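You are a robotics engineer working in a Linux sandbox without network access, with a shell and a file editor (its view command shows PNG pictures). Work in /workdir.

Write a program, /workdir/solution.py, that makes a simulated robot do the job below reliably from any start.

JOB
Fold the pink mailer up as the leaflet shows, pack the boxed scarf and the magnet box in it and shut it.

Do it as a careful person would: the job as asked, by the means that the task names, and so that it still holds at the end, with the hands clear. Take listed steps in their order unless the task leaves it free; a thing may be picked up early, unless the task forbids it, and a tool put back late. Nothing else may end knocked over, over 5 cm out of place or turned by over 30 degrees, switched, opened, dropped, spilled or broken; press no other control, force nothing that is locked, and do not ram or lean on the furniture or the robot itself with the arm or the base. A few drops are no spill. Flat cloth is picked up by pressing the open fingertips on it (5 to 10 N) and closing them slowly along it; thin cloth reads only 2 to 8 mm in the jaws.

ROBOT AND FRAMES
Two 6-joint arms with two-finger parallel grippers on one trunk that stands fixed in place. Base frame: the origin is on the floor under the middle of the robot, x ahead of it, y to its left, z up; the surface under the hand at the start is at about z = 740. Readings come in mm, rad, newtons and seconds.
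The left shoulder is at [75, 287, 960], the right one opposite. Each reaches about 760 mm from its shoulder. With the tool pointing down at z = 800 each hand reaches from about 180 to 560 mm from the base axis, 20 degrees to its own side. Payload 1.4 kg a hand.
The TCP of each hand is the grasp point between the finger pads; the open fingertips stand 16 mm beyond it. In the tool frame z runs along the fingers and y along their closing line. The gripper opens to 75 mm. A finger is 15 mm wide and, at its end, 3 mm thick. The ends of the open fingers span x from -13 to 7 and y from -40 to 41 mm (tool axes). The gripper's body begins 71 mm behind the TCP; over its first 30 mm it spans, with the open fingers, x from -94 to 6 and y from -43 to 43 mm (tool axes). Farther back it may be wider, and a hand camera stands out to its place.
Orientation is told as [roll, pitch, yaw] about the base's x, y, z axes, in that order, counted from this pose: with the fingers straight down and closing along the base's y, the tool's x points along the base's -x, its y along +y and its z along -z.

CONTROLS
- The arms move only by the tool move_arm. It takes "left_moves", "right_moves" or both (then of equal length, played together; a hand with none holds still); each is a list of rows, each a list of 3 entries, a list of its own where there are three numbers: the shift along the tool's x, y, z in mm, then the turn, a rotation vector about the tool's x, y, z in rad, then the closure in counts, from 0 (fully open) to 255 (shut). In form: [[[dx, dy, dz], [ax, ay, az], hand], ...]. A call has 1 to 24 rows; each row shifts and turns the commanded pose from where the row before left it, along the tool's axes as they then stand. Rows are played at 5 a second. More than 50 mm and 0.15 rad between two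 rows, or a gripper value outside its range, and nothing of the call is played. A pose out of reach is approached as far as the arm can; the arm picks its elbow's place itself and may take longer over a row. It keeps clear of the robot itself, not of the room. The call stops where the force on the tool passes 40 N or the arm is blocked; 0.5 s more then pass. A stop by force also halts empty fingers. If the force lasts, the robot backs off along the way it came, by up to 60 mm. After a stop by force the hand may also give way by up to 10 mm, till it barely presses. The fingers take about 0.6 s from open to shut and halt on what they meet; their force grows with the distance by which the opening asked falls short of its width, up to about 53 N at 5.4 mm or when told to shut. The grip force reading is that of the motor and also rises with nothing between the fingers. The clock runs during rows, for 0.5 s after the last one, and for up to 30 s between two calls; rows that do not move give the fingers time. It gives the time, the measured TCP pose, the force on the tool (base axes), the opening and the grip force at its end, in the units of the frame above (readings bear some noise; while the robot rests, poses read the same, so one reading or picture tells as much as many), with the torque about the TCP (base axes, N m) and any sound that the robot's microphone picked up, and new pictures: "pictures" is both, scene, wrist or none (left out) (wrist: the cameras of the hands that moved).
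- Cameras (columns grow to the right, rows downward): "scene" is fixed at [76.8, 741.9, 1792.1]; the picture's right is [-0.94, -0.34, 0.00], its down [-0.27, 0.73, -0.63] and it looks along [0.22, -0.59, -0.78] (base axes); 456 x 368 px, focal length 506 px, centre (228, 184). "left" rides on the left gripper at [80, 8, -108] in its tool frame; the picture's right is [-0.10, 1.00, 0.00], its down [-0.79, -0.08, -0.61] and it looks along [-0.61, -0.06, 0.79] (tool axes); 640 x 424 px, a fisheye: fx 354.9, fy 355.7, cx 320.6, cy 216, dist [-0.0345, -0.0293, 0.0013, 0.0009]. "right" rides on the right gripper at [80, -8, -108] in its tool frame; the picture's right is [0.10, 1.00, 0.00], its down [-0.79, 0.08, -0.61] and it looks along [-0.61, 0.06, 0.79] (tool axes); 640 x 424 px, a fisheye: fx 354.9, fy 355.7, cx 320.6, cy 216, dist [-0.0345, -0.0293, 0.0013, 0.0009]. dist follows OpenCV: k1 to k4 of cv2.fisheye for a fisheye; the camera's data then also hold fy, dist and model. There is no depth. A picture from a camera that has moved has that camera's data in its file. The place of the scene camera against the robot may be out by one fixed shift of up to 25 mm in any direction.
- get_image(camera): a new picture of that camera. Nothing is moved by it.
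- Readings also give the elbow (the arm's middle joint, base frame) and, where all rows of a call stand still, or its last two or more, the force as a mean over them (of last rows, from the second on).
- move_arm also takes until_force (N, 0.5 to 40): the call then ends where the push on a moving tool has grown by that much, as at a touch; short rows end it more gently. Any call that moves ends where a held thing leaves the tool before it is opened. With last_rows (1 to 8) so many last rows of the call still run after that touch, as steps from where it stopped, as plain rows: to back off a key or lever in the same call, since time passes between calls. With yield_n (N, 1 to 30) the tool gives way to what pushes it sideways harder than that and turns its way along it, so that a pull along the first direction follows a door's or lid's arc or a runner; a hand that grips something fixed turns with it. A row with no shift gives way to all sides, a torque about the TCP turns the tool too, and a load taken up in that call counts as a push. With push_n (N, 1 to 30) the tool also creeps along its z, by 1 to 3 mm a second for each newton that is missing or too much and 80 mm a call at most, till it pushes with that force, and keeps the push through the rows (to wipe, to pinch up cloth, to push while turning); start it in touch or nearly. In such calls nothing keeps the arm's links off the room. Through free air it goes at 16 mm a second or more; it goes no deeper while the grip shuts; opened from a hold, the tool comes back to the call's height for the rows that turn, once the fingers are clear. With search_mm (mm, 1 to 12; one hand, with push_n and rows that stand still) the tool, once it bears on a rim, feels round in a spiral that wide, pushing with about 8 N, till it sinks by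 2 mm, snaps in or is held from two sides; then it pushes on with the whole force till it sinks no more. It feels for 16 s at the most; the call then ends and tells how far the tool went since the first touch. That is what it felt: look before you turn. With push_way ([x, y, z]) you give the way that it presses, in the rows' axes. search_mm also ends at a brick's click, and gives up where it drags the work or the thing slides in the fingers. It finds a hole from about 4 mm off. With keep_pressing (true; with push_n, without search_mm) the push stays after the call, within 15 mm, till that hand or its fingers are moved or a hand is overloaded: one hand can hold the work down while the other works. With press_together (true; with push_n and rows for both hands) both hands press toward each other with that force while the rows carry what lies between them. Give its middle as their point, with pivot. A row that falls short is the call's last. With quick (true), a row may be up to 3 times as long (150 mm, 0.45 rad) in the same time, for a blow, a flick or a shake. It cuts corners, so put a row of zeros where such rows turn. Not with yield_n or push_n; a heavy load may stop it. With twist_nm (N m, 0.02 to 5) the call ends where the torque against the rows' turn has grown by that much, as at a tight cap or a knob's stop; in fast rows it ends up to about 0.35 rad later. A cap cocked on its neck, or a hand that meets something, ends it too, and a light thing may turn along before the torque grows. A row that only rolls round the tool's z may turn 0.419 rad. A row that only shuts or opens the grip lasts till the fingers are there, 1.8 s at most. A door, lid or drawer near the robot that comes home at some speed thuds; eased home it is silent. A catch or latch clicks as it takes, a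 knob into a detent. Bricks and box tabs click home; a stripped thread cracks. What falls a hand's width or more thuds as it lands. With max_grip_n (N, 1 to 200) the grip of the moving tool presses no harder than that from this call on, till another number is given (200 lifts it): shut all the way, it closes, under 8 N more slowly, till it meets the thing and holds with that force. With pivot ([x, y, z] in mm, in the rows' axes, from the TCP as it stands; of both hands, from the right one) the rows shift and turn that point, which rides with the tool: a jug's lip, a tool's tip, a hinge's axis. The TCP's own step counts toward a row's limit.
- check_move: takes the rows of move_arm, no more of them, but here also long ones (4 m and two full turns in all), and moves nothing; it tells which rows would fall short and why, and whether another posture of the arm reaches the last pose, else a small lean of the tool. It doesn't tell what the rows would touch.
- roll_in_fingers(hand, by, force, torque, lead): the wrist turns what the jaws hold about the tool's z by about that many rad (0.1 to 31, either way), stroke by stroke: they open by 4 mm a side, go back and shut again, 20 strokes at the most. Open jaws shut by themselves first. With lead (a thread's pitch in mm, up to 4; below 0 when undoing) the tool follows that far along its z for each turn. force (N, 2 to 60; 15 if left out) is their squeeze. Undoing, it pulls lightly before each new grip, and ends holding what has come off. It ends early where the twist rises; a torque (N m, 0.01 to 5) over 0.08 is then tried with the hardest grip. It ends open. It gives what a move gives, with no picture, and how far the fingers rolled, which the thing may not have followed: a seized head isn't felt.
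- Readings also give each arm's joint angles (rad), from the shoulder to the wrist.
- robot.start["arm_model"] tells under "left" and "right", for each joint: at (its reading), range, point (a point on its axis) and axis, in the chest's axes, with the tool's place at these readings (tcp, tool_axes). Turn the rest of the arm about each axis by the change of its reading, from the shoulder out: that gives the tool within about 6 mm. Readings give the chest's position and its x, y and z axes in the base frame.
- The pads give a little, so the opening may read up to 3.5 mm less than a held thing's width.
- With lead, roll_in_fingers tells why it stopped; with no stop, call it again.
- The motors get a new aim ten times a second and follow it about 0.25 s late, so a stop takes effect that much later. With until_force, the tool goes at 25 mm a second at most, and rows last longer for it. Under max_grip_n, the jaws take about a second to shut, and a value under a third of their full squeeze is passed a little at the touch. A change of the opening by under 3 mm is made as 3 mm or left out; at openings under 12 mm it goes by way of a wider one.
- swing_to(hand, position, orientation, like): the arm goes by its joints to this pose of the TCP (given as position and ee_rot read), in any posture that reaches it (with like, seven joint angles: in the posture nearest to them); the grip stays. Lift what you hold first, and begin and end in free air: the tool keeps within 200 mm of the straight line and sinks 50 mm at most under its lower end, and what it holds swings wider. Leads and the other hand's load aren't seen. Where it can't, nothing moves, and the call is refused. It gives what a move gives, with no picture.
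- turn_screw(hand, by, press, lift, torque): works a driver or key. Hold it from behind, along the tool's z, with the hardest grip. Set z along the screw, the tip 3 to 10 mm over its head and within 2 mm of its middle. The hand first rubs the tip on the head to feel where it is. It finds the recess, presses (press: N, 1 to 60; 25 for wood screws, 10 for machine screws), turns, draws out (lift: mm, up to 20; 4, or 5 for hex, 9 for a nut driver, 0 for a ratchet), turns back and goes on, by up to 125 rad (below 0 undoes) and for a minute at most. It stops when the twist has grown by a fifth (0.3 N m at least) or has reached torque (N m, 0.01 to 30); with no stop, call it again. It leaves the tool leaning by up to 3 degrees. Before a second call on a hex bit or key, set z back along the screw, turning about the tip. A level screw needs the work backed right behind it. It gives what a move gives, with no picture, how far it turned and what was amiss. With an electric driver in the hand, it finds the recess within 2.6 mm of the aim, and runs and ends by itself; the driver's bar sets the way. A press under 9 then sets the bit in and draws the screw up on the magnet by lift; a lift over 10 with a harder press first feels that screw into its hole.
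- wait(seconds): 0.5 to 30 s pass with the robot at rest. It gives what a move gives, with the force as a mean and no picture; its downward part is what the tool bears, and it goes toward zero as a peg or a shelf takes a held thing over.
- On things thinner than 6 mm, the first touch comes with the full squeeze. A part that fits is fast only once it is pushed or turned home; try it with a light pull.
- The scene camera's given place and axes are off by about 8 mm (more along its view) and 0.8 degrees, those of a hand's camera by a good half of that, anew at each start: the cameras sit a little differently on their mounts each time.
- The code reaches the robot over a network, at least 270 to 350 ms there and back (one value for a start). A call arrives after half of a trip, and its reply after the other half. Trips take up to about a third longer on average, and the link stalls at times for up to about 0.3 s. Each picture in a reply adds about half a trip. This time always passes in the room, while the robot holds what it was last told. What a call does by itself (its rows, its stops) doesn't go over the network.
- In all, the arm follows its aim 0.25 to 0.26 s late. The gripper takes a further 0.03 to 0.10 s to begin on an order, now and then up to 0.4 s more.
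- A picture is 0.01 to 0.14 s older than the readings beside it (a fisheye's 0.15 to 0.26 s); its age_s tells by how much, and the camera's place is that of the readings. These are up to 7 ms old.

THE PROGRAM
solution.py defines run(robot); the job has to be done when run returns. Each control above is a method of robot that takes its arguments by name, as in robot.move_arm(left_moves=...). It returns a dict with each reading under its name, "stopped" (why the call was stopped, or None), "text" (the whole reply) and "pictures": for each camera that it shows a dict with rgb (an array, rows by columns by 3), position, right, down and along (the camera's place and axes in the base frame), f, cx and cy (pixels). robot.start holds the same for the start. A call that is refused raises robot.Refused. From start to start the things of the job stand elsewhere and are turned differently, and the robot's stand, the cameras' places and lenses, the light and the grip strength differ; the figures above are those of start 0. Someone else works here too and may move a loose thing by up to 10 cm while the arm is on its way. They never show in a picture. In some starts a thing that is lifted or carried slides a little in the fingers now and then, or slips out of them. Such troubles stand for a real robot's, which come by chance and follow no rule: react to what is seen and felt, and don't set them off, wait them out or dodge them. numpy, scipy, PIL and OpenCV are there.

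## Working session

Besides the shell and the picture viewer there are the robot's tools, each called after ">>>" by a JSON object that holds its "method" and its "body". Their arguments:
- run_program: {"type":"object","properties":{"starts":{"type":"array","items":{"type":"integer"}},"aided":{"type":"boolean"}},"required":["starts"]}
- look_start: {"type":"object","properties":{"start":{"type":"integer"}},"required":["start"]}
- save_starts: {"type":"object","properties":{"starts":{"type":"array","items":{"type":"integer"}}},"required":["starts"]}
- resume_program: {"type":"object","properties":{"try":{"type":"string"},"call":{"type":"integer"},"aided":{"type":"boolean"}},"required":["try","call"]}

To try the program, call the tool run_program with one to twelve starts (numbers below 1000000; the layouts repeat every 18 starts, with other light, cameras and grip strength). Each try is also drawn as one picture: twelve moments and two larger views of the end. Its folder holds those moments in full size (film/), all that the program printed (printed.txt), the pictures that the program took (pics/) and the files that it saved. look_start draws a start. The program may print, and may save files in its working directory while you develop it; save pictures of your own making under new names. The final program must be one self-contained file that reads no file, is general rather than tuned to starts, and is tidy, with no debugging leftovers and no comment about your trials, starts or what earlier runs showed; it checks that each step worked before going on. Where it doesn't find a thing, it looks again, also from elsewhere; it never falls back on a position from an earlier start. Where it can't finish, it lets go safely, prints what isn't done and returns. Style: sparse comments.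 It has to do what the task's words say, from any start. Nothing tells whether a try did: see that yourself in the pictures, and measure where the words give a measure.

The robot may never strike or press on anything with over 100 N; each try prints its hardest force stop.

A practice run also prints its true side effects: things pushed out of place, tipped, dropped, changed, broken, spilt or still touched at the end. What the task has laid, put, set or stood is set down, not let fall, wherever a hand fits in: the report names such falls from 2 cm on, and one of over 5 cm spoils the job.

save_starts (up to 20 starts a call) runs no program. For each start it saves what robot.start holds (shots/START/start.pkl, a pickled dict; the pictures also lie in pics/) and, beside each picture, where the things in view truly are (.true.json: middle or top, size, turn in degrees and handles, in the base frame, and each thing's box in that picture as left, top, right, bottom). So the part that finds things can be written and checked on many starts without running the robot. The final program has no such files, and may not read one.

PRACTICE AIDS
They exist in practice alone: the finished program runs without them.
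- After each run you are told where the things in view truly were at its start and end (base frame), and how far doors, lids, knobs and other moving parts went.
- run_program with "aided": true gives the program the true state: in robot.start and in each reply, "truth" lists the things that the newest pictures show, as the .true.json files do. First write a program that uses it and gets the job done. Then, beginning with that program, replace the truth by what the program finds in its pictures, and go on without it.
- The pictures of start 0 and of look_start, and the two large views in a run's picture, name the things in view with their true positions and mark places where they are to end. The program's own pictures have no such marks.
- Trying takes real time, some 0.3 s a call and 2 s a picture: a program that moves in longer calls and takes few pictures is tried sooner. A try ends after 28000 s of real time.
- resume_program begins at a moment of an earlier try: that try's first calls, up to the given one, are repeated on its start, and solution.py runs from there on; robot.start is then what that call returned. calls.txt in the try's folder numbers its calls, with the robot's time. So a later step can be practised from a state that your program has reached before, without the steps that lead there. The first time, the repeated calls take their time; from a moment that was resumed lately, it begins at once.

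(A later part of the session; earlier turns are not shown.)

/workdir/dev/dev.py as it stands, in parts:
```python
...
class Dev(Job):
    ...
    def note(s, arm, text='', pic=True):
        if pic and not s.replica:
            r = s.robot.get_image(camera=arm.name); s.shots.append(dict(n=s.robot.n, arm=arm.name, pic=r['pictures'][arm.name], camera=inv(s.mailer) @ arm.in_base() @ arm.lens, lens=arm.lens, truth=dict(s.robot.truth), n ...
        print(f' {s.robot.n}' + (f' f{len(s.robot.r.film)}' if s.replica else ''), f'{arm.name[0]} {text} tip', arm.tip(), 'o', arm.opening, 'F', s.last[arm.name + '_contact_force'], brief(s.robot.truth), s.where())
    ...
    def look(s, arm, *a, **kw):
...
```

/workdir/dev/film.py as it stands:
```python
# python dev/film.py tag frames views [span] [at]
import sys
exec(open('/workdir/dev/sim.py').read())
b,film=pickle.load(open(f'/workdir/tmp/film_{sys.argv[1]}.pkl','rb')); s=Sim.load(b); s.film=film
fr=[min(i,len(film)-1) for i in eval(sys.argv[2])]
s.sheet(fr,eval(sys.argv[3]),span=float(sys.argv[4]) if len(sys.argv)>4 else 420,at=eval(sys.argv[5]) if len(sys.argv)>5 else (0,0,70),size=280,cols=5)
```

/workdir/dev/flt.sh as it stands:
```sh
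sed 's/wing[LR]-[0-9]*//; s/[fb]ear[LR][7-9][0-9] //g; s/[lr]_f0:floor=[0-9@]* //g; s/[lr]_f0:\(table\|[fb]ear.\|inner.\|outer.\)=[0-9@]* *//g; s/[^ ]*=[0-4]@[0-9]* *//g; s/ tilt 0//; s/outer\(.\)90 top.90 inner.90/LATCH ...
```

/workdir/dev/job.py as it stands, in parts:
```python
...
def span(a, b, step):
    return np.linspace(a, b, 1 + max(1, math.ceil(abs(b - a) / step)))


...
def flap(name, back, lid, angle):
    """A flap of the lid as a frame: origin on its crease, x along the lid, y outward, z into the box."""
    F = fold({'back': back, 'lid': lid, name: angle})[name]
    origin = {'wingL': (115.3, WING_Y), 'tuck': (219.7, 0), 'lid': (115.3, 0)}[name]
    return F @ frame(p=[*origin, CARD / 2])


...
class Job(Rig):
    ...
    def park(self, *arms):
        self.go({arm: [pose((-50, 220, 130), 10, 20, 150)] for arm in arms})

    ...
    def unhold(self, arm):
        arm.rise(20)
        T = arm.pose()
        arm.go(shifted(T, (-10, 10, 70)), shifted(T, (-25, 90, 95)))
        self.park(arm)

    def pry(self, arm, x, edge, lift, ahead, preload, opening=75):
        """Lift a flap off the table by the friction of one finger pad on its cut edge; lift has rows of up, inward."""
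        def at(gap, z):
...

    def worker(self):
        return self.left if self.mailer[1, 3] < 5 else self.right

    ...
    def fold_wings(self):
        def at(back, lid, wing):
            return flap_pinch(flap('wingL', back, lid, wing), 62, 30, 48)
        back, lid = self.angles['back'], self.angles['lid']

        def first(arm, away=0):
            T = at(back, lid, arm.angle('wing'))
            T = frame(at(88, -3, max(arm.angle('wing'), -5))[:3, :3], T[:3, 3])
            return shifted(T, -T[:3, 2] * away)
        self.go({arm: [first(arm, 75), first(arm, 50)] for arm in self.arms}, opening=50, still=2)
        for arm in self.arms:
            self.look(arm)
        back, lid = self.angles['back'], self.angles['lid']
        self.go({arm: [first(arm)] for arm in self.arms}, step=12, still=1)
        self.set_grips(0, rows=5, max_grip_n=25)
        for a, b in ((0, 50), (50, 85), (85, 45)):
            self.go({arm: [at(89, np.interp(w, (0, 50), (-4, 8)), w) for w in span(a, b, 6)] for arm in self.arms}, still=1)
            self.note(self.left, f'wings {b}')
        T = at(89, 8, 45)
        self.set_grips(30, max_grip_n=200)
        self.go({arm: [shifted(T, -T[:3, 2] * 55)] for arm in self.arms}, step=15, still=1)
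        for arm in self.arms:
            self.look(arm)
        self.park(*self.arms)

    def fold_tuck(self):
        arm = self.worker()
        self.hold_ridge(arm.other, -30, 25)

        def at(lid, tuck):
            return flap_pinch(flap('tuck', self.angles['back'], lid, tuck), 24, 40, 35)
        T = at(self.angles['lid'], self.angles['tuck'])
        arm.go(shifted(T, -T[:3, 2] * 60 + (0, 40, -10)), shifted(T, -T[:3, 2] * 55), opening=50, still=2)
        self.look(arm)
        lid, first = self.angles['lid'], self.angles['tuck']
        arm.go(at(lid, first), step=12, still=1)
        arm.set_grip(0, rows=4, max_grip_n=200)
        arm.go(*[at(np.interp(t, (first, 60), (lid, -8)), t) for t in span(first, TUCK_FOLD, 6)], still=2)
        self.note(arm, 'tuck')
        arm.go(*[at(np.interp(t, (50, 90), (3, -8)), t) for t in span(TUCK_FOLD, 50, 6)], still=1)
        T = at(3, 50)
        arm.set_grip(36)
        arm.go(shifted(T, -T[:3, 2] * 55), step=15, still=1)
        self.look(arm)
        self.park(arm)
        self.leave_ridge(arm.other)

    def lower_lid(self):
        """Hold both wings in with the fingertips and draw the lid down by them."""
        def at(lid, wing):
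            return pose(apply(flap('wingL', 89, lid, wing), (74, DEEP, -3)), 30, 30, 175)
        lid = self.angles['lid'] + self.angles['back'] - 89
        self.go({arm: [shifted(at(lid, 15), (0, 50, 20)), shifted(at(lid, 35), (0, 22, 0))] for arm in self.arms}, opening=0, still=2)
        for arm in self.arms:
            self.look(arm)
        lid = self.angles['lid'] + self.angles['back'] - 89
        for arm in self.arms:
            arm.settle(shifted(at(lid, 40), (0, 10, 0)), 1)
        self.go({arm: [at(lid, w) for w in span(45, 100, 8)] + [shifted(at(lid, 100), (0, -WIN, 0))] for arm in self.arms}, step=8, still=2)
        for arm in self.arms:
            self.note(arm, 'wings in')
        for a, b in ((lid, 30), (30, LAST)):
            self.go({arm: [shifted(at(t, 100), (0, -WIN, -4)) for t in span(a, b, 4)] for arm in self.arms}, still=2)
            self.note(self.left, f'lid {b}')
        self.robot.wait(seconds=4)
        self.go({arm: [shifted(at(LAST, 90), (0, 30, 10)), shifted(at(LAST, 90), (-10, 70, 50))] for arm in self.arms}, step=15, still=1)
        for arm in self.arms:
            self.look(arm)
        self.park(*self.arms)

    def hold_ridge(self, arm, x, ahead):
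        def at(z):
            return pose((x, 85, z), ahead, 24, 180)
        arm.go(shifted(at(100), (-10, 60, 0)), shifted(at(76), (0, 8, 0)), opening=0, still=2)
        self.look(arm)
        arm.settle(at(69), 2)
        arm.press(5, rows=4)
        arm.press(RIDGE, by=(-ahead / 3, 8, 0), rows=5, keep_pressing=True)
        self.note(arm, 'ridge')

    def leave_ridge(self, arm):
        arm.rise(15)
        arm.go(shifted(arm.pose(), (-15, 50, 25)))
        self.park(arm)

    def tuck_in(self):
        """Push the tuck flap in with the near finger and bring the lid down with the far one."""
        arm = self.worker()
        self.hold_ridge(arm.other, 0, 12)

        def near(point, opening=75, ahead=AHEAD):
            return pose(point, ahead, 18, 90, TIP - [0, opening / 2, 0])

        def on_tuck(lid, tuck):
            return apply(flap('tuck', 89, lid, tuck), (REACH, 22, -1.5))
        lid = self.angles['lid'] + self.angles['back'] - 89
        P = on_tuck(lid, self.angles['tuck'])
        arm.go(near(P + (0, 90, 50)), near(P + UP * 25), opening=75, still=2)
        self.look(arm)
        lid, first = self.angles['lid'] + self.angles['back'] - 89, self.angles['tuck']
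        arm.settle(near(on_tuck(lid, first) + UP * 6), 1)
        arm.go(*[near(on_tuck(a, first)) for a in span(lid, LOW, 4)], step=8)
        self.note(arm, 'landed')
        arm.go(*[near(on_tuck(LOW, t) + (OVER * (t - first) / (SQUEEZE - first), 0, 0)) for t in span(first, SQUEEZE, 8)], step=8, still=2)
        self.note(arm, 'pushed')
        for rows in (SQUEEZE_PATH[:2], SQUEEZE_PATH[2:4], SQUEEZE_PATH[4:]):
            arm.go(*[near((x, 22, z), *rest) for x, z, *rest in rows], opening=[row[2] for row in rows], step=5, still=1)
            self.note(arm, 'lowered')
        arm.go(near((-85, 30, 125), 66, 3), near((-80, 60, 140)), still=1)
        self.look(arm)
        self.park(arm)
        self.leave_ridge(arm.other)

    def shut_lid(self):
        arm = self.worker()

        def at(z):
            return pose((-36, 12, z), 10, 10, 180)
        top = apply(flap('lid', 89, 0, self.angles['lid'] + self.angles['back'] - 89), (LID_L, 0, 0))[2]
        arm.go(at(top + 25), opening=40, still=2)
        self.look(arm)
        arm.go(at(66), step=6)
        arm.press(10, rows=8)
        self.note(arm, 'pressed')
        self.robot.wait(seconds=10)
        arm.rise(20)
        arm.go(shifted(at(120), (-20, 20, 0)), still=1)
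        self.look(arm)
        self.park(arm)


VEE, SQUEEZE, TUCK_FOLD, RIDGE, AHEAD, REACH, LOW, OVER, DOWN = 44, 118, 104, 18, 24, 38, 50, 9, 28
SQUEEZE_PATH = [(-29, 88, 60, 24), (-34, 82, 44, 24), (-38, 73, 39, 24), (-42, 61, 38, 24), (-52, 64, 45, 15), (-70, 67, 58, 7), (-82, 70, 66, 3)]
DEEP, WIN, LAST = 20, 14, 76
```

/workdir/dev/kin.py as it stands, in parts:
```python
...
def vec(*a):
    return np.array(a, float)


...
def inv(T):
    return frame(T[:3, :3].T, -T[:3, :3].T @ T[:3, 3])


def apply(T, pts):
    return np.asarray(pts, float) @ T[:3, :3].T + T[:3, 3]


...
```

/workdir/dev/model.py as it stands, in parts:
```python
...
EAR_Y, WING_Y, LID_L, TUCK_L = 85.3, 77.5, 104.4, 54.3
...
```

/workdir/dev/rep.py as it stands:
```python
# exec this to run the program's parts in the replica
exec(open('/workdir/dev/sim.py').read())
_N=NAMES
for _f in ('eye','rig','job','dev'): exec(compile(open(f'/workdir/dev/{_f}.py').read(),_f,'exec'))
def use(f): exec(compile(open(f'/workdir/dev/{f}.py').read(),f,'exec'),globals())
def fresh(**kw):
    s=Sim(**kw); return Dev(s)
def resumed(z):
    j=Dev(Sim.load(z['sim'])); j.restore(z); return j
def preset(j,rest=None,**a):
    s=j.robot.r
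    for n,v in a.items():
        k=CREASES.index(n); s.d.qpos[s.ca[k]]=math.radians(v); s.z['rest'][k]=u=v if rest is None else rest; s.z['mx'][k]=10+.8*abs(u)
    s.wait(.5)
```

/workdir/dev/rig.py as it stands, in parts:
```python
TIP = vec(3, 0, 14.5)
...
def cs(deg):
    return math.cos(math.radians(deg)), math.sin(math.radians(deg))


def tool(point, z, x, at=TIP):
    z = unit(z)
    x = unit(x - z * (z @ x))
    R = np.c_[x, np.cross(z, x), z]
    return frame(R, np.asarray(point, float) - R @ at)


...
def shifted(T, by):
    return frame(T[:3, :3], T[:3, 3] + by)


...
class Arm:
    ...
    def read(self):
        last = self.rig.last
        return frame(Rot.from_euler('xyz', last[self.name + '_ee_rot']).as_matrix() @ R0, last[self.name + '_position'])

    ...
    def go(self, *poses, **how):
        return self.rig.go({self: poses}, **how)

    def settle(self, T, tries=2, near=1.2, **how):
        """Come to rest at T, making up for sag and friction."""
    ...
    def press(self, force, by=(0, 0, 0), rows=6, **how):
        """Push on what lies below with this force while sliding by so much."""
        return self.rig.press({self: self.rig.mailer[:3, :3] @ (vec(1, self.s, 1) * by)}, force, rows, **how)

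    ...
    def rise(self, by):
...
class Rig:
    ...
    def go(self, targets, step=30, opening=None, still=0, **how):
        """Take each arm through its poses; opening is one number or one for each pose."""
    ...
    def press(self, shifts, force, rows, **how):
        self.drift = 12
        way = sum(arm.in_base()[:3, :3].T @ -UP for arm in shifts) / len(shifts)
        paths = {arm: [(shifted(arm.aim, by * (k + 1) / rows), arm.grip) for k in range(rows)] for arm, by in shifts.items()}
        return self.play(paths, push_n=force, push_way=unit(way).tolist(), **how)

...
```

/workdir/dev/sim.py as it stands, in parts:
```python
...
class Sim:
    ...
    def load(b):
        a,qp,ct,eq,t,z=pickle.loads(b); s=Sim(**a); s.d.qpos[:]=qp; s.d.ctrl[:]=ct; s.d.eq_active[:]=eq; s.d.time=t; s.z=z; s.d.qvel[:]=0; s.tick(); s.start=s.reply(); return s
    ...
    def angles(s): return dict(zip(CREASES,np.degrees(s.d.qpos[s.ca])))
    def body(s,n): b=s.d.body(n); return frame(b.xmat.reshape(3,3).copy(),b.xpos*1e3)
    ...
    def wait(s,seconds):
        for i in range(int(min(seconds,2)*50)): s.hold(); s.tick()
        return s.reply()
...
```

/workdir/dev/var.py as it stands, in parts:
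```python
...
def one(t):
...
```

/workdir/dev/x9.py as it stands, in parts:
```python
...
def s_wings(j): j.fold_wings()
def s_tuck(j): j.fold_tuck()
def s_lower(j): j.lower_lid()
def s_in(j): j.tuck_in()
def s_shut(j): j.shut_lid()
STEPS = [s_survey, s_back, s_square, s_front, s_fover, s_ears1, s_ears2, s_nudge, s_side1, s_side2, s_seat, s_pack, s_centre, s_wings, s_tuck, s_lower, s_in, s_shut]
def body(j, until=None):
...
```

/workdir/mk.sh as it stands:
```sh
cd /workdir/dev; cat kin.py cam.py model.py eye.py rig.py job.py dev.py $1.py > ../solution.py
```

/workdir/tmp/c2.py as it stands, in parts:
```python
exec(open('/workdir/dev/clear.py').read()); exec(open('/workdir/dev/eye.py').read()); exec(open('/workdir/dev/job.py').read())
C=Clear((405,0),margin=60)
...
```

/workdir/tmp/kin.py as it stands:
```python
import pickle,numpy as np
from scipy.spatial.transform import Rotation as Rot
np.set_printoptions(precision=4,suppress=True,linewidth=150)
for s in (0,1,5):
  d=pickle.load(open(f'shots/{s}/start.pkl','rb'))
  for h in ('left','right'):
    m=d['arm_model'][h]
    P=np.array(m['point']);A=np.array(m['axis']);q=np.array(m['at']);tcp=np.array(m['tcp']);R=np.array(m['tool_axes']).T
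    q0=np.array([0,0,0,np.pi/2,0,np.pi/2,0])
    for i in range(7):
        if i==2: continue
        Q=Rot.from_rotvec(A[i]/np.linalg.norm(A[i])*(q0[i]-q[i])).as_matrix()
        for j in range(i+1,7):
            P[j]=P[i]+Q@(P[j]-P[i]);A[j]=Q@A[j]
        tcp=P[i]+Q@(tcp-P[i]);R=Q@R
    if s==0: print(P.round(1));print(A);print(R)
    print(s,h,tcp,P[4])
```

```bash
cd /workdir && python - <<'E'
s=open('dev/job.py').read()
i=s.index("    def lower_lid(self):"); k=s.index("    def hold_ridge(")
s=s[:i]+s[k:]
i=s.index("    def fold_tuck(self):")
s=s[:i]+'''    def crease_wings(self):
        """Swing each wing in with the near finger and squeeze it flat against the lid, which the far finger backs."""
        def at(wing, away=0):
            c, s = cs(wing)
            opening = 30 * s + np.interp(wing, (100, 170), (12, 2))
            inward = np.interp(wing, (45, 90, 170), (0, WIN, 2))
            T = tool((72, WING_Y + 30 * c - inward + away, 30 * s + 1), vec(-cs(SLOT)[0], -cs(SLOT)[1], 0), vec(-1, 1, 0),
                     TIP - [0, opening / 2, 0])
            return flap('lid', self.angles['back'], 0, self.angles['lid']) @ T, opening
        self.go({arm: [at(45, 60)[0], at(45, 40)[0]] for arm in self.arms}, opening=at(45)[1], still=2)
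        for arm in self.arms:
            self.look(arm)
        for arm in self.arms:
            arm.settle(at(45, 22)[0], 1)
        for a, b in ((45, 100), (100, 170)):
            poses, openings = zip(*[at(w) for w in span(a, b, 8)])
            self.go({arm: poses for arm in self.arms}, opening=openings, step=10, still=2)
            self.note(self.left, f'creased {b}')
        self.robot.wait(seconds=3)
        poses, openings = zip(*[at(w) for w in span(170, 125, 12)])
        self.go({arm: poses for arm in self.arms}, opening=openings)
        self.go({arm: [at(90, 22)[0], at(90, 60)[0]] for arm in self.arms}, opening=at(90)[1], step=12, still=1)
        for arm in self.arms:
            self.look(arm)
        self.park(*self.arms)

'''+s[i:]
s=s.replace("        self.hold_ridge(arm.other, -30, 25)\n","        self.hold_ridge(arm.other, -12, 16)\n").replace("        self.park(arm)\n        self.leave_ridge(arm.other)\n\n    def hold_ridge","\n    def hold_ridge").replace("        self.hold_ridge(arm.other, 0, 12)\n","")
s=s.replace("DEEP, WIN, LAST = 20, 14, 76","SLOT, WIN = 56, 8")
s=s.replace("        self.park(*self.arms)\n\n    def crease_wings","\n    def crease_wings")
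s=s.replace("    def worker(self):\n        return self.left if self.mailer[1, 3] < 5 else self.right","    def worker(self):\n        return self.left if self.mailer[1, 3] < 5 else self.right")
s=s.replace("    def fold_tuck(self):\n        arm = self.worker()\n","    def fold_tuck(self, arm):\n").replace('with the far one."""\n        arm = self.worker()\n','with the far one."""\n').replace("def tuck_in(self):","def tuck_in(self, arm):").replace("    def shut_lid(self):\n        arm = self.worker()\n\n","    def shut_lid(self, arm):\n")
open('dev/job.py','w').write(s)
s=open('dev/x9.py').read()
s=s.replace("def s_tuck(j): j.fold_tuck()\ndef s_lower(j): j.lower_lid()\n","def s_crease(j): j.crease_wings()\ndef s_tuck(j): j.fold_tuck(j.left)\n").replace("s_wings, s_tuck, s_lower, ","s_wings, s_crease, s_tuck, ").replace("j.tuck_in()","j.tuck_in(j.left)").replace("j.shut_lid()","j.shut_lid(j.left)")
open('dev/x9.py','w').write(s)
E
SAVE=1 SHOW='===|hits|!|creased|landed' python dev/var.py x9 s_centre s_shut abcd | sh dev/flt.sh | sed 's/LATCH.//g'
```

```text
a === s_wings call 297 t 483 front85 back90  wingL44  wingR46
a    hits l_f0:wingL=18@19 r_f0:wingR=26@21
a  305 f95 l creased 100 tip [ 45.9  70.7 133.1] o 41.5 F [2.2, 6.9, 2.5] front85 back91  wingL113  wingR119 M [405.  -2.] 0
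a  306 f107 l creased 170 tip [ 55.3  52.6 133.3] o 7.8 F [-10.8, 7.4, 0.6] front85 back88  wingL169  wingR172 M [405.  -6.] 0
a === s_crease call 313 t 507 front85 back87  wingL98  wingR99
a    hits l_f0:wingL=10@99 r_f0:wingR=9@99 r_f1:lid=5@109 
a === s_tuck call 329 t 533 front85 back84 tuck52  wingL97  wingR99
a    hits r_f0:topR=25@169 l_f0:tuck=22@199
a  335 f263 l landed tip [-26.3  20.1 142.6] o 75.0 F [7.1, -6.9, 3.3] front85 back91 lid42 tuck66  wingL97  wingR99 M [410.  -6.] 1
a === s_in call 347 t 564 front81 back91 lid42 tuck66  wingL97  wingR98
a    hits r_f0:topR=28@295 l_f0:tuck=42@285 GAP fing1_2-rail=28@291 l_f0:lid=55@288 
a === s_shut call 357 t 580 front91 back91 lid47 tuck59  wingL97  wingR98
a    hits l_f0:tuck=10@363
b    ! 317 right hand out of reach row 10
b === s_wings call 329 t 516 front88 back87 lid2  wingL44  wingR46
b    hits r_f0:wingR=18@19 l_f0:wingL=24@19
b  337 f95 l creased 100 tip [ 49.6  71.4 132.5] o 41.5 F [-0.2, 7.0, 2.4] front88 back88 lid4  wingL112  wingR119 M [406.   0.] 2
b  338 f107 l creased 170 tip [ 58.6  52.7 132.4] o 7.7 F [-11.1, 7.0, 0.3] front87 back85 lid4  wingL171  wingR172 M [407.  -0.] 2
b === s_crease call 345 t 539 front87 back84 lid3  wingL98  wingR99
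b    hits l_f0:wingL=8@99 r_f0:wingR=10@99 r_f0:lid=5@103 l_f0:tuck=6@109 
b === s_tuck call 361 t 566 front87 back83 lid3 tuck53  wingL98  wingR99
b    hits r_f0:topR=24@172 l_f0:tuck=17@184
b  366 f261 l landed tip [-25.5  19.8 142.8] o 75.0 F [6.8, -6.2, 3.5] front87 back91 lid41 tuck69  wingL98  wingR98 M [413.   1.] 2
b === s_in call 378 t 595 front81 back91 lid42 tuck69  wingL96  wingR96
b    hits r_f0:topR=26@302 l_f0:tuck=41@283 GAP fing1_2-rail=27@288 l_f0:lid=55@285
b === s_shut call 388 t 611 front91 back91 lid48 tuck61  wingL96  wingR96
b    hits l_f0:tuck=11@361
c === s_wings call 289 t 468 front87 back87  wingL45  wingR45
c    hits l_f0:wingL=12@20 r_f0:wingR=22@34
c  297 f96 l creased 100 tip [ 48.   68.8 133.5] o 41.5 F [4.7, 5.1, 1.7] front87 back88 lid4  wingL114  wingR119 M [404.   1.] -1
c  298 f108 l creased 170 tip [ 58.   51.8 133.8] o 7.6 F [-10.4, 6.8, 0.5] front87 back86 lid3  wingL171  wingR172 M [403.   1.] -0
c === s_crease call 305 t 491 front87 back84 lid3  wingL99  wingR99
c    hits l_f0:wingL=5@110 l_f0:lid=5@104 l_f0:tuck=5@110 r_f1:lid=5@110 
c === s_tuck call 322 t 518 front87 back83 lid3 tuck52  wingL98  wingR99
c    hits r_f0:topR=26@216 l_f0:tuck=17@203
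c  328 f267 l landed tip [-26.3  20.1 141.9] o 75.0 F [7.1, -6.6, 2.8] front87 back91 lid42 tuck68  wingL98  wingR98 M [408.   2.] 1
c === s_in call 340 t 549 front81 back90 lid44 tuck66  wingL98  wingR98
c    hits r_f0:topR=24@304 l_f0:tuck=40@293 GAP fing1_2-rail=28@295 l_f0:lid=63@292
c === s_shut call 350 t 565 front91 back91 lid49 tuck58  wingL98  wingR98
c    hits l_f0:tuck=11@366
d === s_wings call 297 t 482 front85 back89  wingL44  wingR47
d    hits l_f0:wingL=16@20 r_f0:wingR=15@20
d  304 f93 l creased 100 tip [ 44.7  69.8 133.4] o 41.5 F [-3.0, 6.5, 2.3] front85 back89 lid3  wingL112  wingR119 M [409.  -5.] 1
d  305 f105 l creased 170 tip [ 54.2  51.2 133.7] o 7.7 F [-10.7, 6.8, 0.6] front85 back87 lid3  wingL170  wingR173 M [408.  -7.] 2
d === s_crease call 312 t 504 front85 back86 lid2  wingL98  wingR100
d    hits r_f0:wingR=7@96 l_f0:wingL=8@96 
d === s_tuck call 328 t 530 front85 back83 lid2 tuck52  wingL98  wingR99
d    hits r_f0:topR=25@194 l_f0:tuck=17@197
d  333 f258 l landed tip [-26.4  19.7 142. ] o 75.0 F [7.1, -6.7, 3.2] front85 back91 lid41 tuck68  wingL98  wingR99 M [414.  -7.] 2
d === s_in call 345 t 560 front81 back91 lid43 tuck66  wingL97  wingR98
d    hits r_f0:topR=25@215 l_f0:tuck=41@280 GAP fing1_2-rail=27@286 l_f0:lid=58@283
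d === s_shut call 355 t 576 front91 back91 lid49 tuck57  wingL97  wingR98
d    hits l_f0:tuck=10@357
```

```bash
cd /workdir && cat > tmp/con.py <<'E'
import sys
exec(open('/workdir/dev/sim.py').read())
b,film=pickle.load(open(f'/workdir/tmp/film_{sys.argv[1]}.pkl','rb')); s=Sim.load(b)
np.set_printoptions(precision=1,suppress=True)
for i in eval(sys.argv[2]):
    s.d.qpos[:]=film[i][0]; mujoco.mj_forward(s.m,s.d); M=s.body('floor'); seen=set()
    print(i,' '.join(f'{k}{v:.0f}' for k,v in s.angles().items()))
    for c in s.d.contact:
        k=(s.m.geom(c.geom1).name,s.m.geom(c.geom2).name)
        if k not in seen and 'table' not in k: seen.add(k); print('   ',k,apply(inv(M),c.pos*1e3),round(c.dist*1e3,2))
E
python tmp/con.py a "[255,262,275]"
```

```text
255 front85 back91 lid28 tuck66 fearL90 bearL90 outerL90 topL90 innerL90 wingL97 fearR90 bearR90 outerR90 topR90 innerR90 wingR99
    ('boxed scarf', 'floor') [-16.  -56.8   2.7] -0.0
    ('fearL', 'outerL') [-9.2 86.7  8. ] -0.0
    ('fearR', 'outerR') [-55.3 -86.6  17.3] -0.0
    ('back', 'topL') [51.3 85.3 62.6] -0.0
    ('back', 'topR') [ 51.3 -85.3  62.6] -0.01
    ('tuck', 'left_fing-1_0') [-41.5  25.4 151.7] -0.0
    ('bearL', 'outerL') [ 8.7 86.7  3.3] -0.0
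    ('bearR', 'outerR') [ 52.7 -86.6  60.1] -0.01
    ('topR', 'right_fing1_0') [-15.3 -82.2  64. ] -0.03
    ('boxed scarf', 'magnet box') [ 38.  -32.1  20.8] -0.0
262 front85 back91 lid42 tuck66 fearL90 bearL90 outerL90 topL90 innerL90 wingL97 fearR90 bearR90 outerR90 topR90 innerR90 wingR99
    ('boxed scarf', 'floor') [-16.  -56.8   2.7] -0.0
    ('fearL', 'outerL') [-9.2 86.7  8. ] -0.0
    ('fearR', 'outerR') [-55.3 -86.6  17.3] -0.0
    ('back', 'topR') [ 51.3 -85.3  62.6] -0.01
    ('tuck', 'left_fing-1_0') [-61.   25.3 125.9] -0.01
    ('bearL', 'outerL') [ 8.7 86.7  3.3] -0.0
    ('bearR', 'outerR') [ 52.7 -86.6  60.1] -0.01
    ('topR', 'right_fing1_0') [-15.1 -82.   64. ] -0.04
    ('boxed scarf', 'magnet box') [37.9 39.9 20.7] -0.0
275 front85 back86 lid50 tuck117 fearL90 bearL90 outerL90 topL90 innerL90 wingL97 fearR90 bearR90 outerR90 topR90 innerR90 wingR99
    ('boxed scarf', 'floor') [-16.  -56.8   2.7] -0.0
    ('fearL', 'outerL') [-9.2 86.7  8. ] -0.0
    ('fearR', 'outerR') [-55.3 -86.6  17.3] -0.0
    ('tuck', 'left_fing-1_0') [-30.9  25.2  93.7] -0.01
    ('bearL', 'outerL') [ 9.1 86.7  7.3] -0.0
    ('bearR', 'outerR') [ 55.3 -86.6  60. ] -0.0
    ('topR', 'right_fing1_0') [-15.  -81.7  64. ] -0.03
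    ('boxed scarf', 'magnet box') [37.9 39.9 20.7] -0.0
```

```bash
cd /workdir && python dev/film.py a "[236,244,255,262,268,275,281,285,288,295]" "[(-90,0)]" 220 "(25,0,110)"; grep -E "pushed|lowered" tmp/a.txt | cut -c1-100
```

```text
 336 f275 l pushed tip [  2.   21.3 110.6] o 75.1 F [-11.6, 5.4, 4.0] front85 back88 lid48 tuck117 f
 337 f283 l lowered tip [-12.7  20.6  94.4] o 45.2 F [5.6, -6.0, 3.7] front85 back86 lid57 tuck117 f
 338 f290 l lowered tip [-13.5  20.6  84.2] o 41.4 F [-1.7, 0.8, 15.0] front85 back83 lid71 tuck118 
 339 f297 l lowered tip [-36.1  20.6  78.7] o 66.0 F [-5.5, 5.9, 3.4] front81 back90 lid74 tuck95 fe
```

View /workdir/tmp/a.png

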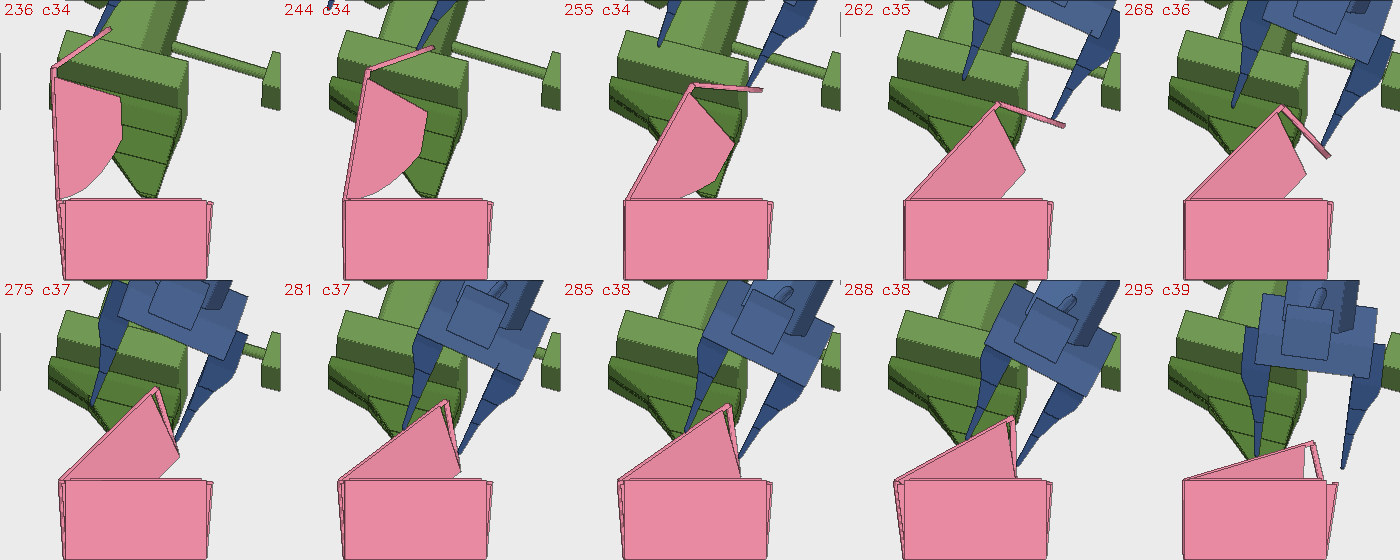

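```bash
cd /workdir && python - <<'E'
s=open('dev/job.py').read()
s=s.replace("        arm.go(near((-85, 30, 125), 66, 3), near((-80, 60, 140)), still=1)\n","""        arm.go(near((-90, 22, 64), 68, 3), opening=68, step=5)
        arm.press(10, rows=8)
        self.note(arm, 'home')
        self.robot.wait(seconds=10)
        arm.rise(20)
        arm.go(near((-85, 30, 125), 66, 3), near((-80, 60, 140)), still=1)
""")
s=s.replace("(-34, 82, 44, 24), (-38, 73, 39, 24), (-42, 61, 38, 24), (-52, 64, 45, 15)","(-35, 82, 48, 24), (-40, 73, 44, 24), (-44, 61, 43, 24), (-54, 64, 48, 15)")
open('dev/job.py','w').write(s)
E
SAVE=0 SHOW='===|hits|!|lowered|home' python dev/var.py x9 s_tuck s_in abcd | sh dev/flt.sh | sed 's/LATCH.//g'
```

```text
a  337 f65 l lowered tip [-13.1  21.   94.1] o 48.2 F [5.7, -6.2, 3.2] front85 back85 lid58 tuck114  wingL97  wingR98 M [411.  -5.] 0
a  338 f72 l lowered tip [-22.1  20.9  77.2] o 43.5 F [-1.1, -0.2, 10.0] front85 back86 lid74 tuck109  wingL97  wingR98 M [411.  -5.] 0
a  339 f79 l lowered tip [-35.4  21.   78.9] o 66.0 F [-5.4, 6.0, 3.6] front81 back91 lid72 tuck96  wingL97  wingR98 M [411.  -5.] 0
a  341 f89 l home tip [-44.9  21.1  58.7] o 68.0 F [4.4, -0.5, 11.3] front81 back91 lid92 tuck87  wingL97  wingR98 M [410.  -5.] 1
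a === s_in call 351 t 569 front81 back91 lid92 tuck87  wingL97  wingR98
a    hits r_f0:topR=25@14 l_f0:tuck=8@55 GAP fing1_2-rail=25@90 l_f0:lid=14@89 r_f0:lid=10@109
b  368 f62 l lowered tip [-12.1  20.1  94.6] o 48.3 F [5.4, -5.8, 3.4] front87 back85 lid58 tuck114  wingL98  wingR98 M [413.   1.] 2
b  369 f69 l lowered tip [-21.7  19.9  77. ] o 43.4 F [-1.3, -0.2, 9.9] front87 back86 lid75 tuck109  wingL98  wingR98 M [413.   1.] 2
b  370 f76 l lowered tip [-34.8  19.9  78.7] o 66.0 F [-5.3, 5.9, 3.3] front81 back90 lid73 tuck95  wingL98  wingR98 M [413.   1.] 2
b  372 f86 l home tip [-44.3  20.3  58.6] o 68.0 F [4.9, -1.7, 11.0] front81 back91 lid92 tuck87  wingL98  wingR98 M [413.   1.] 3
b === s_in call 382 t 601 front81 back91 lid91 tuck87  wingL98  wingR98
b    hits r_f0:topR=25@32 l_f0:tuck=8@52 GAP fing1_2-rail=25@86 l_f0:lid=13@86 
c  330 f65 l lowered tip [-12.5  20.7  94.1] o 48.2 F [6.1, -6.0, 2.5] front87 back84 lid59 tuck113  wingL98  wingR98 M [409.   2.] 1
c  331 f72 l lowered tip [-21.8  20.6  76.7] o 43.4 F [-0.4, -0.1, 9.2] front87 back85 lid76 tuck108  wingL98  wingR98 M [409.   2.] 1
c  332 f79 l lowered tip [-37.7  20.9  77.3] o 66.0 F [-5.4, 5.8, 2.2] front81 back91 lid75 tuck95  wingL98  wingR98 M [409.   2.] 1
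c  334 f89 l home tip [-47.   21.2  58.9] o 68.0 F [4.2, -0.7, 10.9] front81 back91 lid92 tuck87  wingL98  wingR98 M [408.   2.] 1
c === s_in call 344 t 555 front81 back91 lid91 tuck87  wingL98  wingR98
c    hits r_f0:topR=26@88 l_f0:tuck=6@56 GAP fing1_2-rail=27@89 l_f0:lid=14@88 
d  335 f62 l lowered tip [-12.3  20.7  93.5] o 48.2 F [6.2, -5.9, 2.8] front85 back84 lid59 tuck113  wingL98  wingR99 M [415.  -6.] 1
d  336 f69 l lowered tip [-21.6  20.7  76.2] o 43.4 F [-0.5, 0.2, 9.3] front85 back86 lid76 tuck109  wingL98  wingR99 M [415.  -6.] 1
d  337 f76 l lowered tip [-36.8  20.1  77.6] o 66.0 F [-5.3, 6.0, 2.1] front81 back91 lid74 tuck96  wingL98  wingR99 M [415.  -6.] 1
d  339 f86 l home tip [-47.4  20.5  59.3] o 68.0 F [4.1, -0.9, 11.3] front81 back91 lid92 tuck87  wingL98  wingR99 M [415.  -6.] 1
d === s_in call 349 t 566 front81 back91 lid90 tuck88  wingL98  wingR98
d    hits r_f0:topR=27@76 l_f0:tuck=7@52 GAP fing1_2-rail=25@86 l_f0:lid=13@86
```

```bash
cd /workdir && python - <<'E'
s=open('dev/x9.py').read()
s=s.replace("def s_crease(j): j.crease_wings()\ndef s_tuck(j): j.fold_tuck(j.left)\n",'''FORK = False
def fork(self):
    def at(wing, lid=None, away=0):
        c, s = cs(wing)
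        opening = 30 * s + np.interp(wing, (90, 125), (12, 4))
        inward = np.interp(wing, (45, 90, 125), (0, WIN, 4))
        T = tool((72, WING_Y + 30 * c - inward + away, 30 * s + 1), vec(-cs(FSLOT)[0], -cs(FSLOT)[1], 0), vec(-1, 1, 0), TIP - [0, opening / 2, 0])
        return (flap('lid', self.angles['back'], 0, self.angles['lid']) if lid is None else flap('lid', 89, 0, lid)) @ T, opening
    self.go({arm: [at(45, None, 60)[0], at(45, None, 40)[0]] for arm in self.arms}, opening=at(45)[1], still=2)
    for arm in self.arms: self.look(arm)
    for arm in self.arms: arm.settle(at(45, None, 22)[0], 1)
    poses, openings = zip(*[at(w) for w in span(45, FW, 8)])
    self.go({arm: poses for arm in self.arms}, opening=openings, step=10, still=2)
    self.note(self.left, 'forked')
    for a, b in ((5, 40), (40, FL)):
        self.go({arm: [at(FW, t)[0] for t in span(a, b, 5)] for arm in self.arms}, step=10, still=2)
        self.note(self.left, f'forked {b}')
    self.robot.wait(seconds=5)
    self.go({arm: [shifted(at(FW, FL - 8)[0], (0, 12, 3)), shifted(at(FW, FL - 8)[0], (0, 60, 25))] for arm in self.arms}, step=10, still=1)
    for arm in self.arms: self.look(arm)
    self.park(*self.arms)
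FSLOT, FW, FL = 62, 115, 72
def s_crease(j):
    if not FORK: j.crease_wings()
def s_tuck(j):
    j.fold_tuck(j.left)
    if FORK: j.park(j.left); j.leave_ridge(j.right); fork(j); j.hold_ridge(j.right, 0, 12)
''')
open('dev/x9.py','w').write(s)
E
SAVE=0 SHOW='===|hits|!|forked' python dev/var.py x9 s_wings s_in abcd "FORK=True" | sh dev/flt.sh | sed 's/LATCH.//g'
```

```text
## FORK=True
a === s_crease call 298 t 484 front85 back90  wingL44  wingR46
a  326 f160 l forked tip [ 49.4  63.5 131.4] o 33.5 F [9.2, 8.0, 1.9] front85 back84 lid10  wingL126  wingR129 M [411.  13.] 4
a  327 f171 l forked 40 tip [ -0.4  60.6 109.8] o 33.7 F [2.2, 5.6, 9.2] front85 back91 lid35  wingL121  wingR125 M [412.  13.] 4
a  328 f181 l forked 72 tip [-14.   60.3  80.9] o 33.5 F [-4.6, 5.5, 8.4] front85 back91 lid63 tuck4  wingL119  wingR127 M [413.  13.] 5
a === s_tuck call 340 t 553 front85 back91 lid39  wingL89  wingR89
a    hits r_rail:wingR=21@49 r_f0:wingR=5@157 l_f0:wingL=6@158 l_f0:lid=5@183 r_f0:lid=5@184 r_f0:topR=20@231 l_f0:topL=9@178
a === s_in call 361 t 587 front85 back91 lid65  wingL89  wingR89
a    hits r_f0:topR=25@290 l_f0:tuck=7@302 l_f0:lid=8@307 GAP fing1_2-rail=26@308
b === s_crease call 330 t 517 front88 back87 lid2  wingL44  wingR46
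b  358 f162 l forked tip [ 51.9  63.4 131.9] o 33.5 F [9.1, 8.1, 1.8] front87 back83 lid8  wingL126  wingR128 M [411.  15.] 5
b  359 f173 l forked 40 tip [ -1.   60.1 109.3] o 33.6 F [1.8, 5.4, 9.3] front87 back91 lid35  wingL122  wingR122 M [411.  16.] 6
b  360 f183 l forked 72 tip [-13.5  59.8  80.6] o 33.5 F [-0.9, 7.0, 16.5] front87 back91 lid62 tuck3  wingL120  wingR124 M [413.  16.] 5
b === s_tuck call 372 t 586 front87 back91 lid38  wingL89  wingR89
b    hits r_rail:wingR=20@47 l_f0:wingL=5@160 r_f0:wingR=6@160 l_f0:lid=5@184 r_f0:topR=19@233 l_f0:topL=11@181 
b === s_in call 393 t 620 front87 back91 lid65  wingL89  wingR89
b    hits r_f0:topR=23@293 l_f0:tuck=6@309 l_f0:lid=9@292 GAP fing1_2-rail=26@310
c === s_crease call 290 t 468 front87 back87  wingL45  wingR45
c  317 f153 l forked tip [ 55.6  62.9 135.2] o 33.5 F [3.7, 6.9, 3.1] front87 back83 lid6  wingL129  wingR130 M [417.   9.] 8
c  318 f164 l forked 40 tip [ -0.3  60.1 114.3] o 33.6 F [2.5, 4.6, 9.2] front87 back91 lid33 tuck3  wingL125  wingR129 M [417.  10.] 10
c    ! 319 right hand out of reach row 7
c  319 f174 l forked 72 tip [-17.6  60.7  78.2] o 33.7 F [3.9, 3.0, 9.9] front87 back91 lid63 tuck5  wingL122  wingR125 M [420.  14.] 11
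c    ! 321 right hand out of reach row 1
c === s_tuck call 332 t 537 front87 back91 lid40  wingL89  wingR89
c    hits r_f1:wingR=6@11 r_rail:wingR=23@66 r_f0:wingR=10@215 r_f0:topR=19@229 r_f0:lid=
c === s_in call 353 t 571 front87 back91 lid61  wingL89  wingR89
c    hits r_f0:topR=20@231 l_f0:lid=13@308
d === s_crease call 298 t 482 front85 back89  wingL44  wingR47
d  326 f157 l forked tip [ 25.5  63.3 130.3] o 33.5 F [-7.6, 6.9, 5.1] front86 back89 lid18 tuck27  wingL77  wingR140 M [470.  17.] 7
d  327 f168 l forked 40 tip [ 11.5  61.2 124.6] o 33.3 F [2.8, 5.7, 11.4] front86 back86 lid21 tuck28 outerL90 topL91 innerL90 wingL71  wingR162 M [451.   7.] 3
d    ! 328 stopped in row 6 (right) by force
d  328 f173 l forked 72 tip [  1.9  64.5 110.3] o 33.4 F [-0.1, 1.0, -1.7] front86 back87 lid22 tuck45 outerL90 topL92 innerL89 wingL72  wingR180 M [449.   5.] -1 tilt 4
d === s_tuck call 341 t 553 front85 back91 lid17 tuck29  wingL37  wingR104
d    hits r_f1:wingR=10@186 r_rail:wingR=23@44 l_f0:tuck=41@46 l_f1:tuck=14@46 r_f0:wingR=12@186 l_f0:wingL=12@172 r_f0:lid=42@173 r_f1:lid=11@181 r_f0:tuck=54@179 r_f2:tuck=10@173
d === s_in call 361 t 588 front84 back91 lid45 tuck49    wingR104
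d    hits l_f0:tuck=5@276 l_f0:lid=15@318
```

```bash
cd /workdir && python - <<'E'
s=open('dev/x9.py').read()
i=s.index("FORK = False"); k=s.index("def s_in(j)")
open('dev/fork.py','w').write(s[i:k])
s=s[:i]+"def s_crease(j): j.crease_wings()\ndef s_tuck(j): j.fold_tuck(j.left)\n"+s[k:]
open('dev/x9.py','w').write(s)
E
sh mk.sh x9 && python -c "import ast;ast.parse(open('solution.py').read())"
```

```text
(no output)
```

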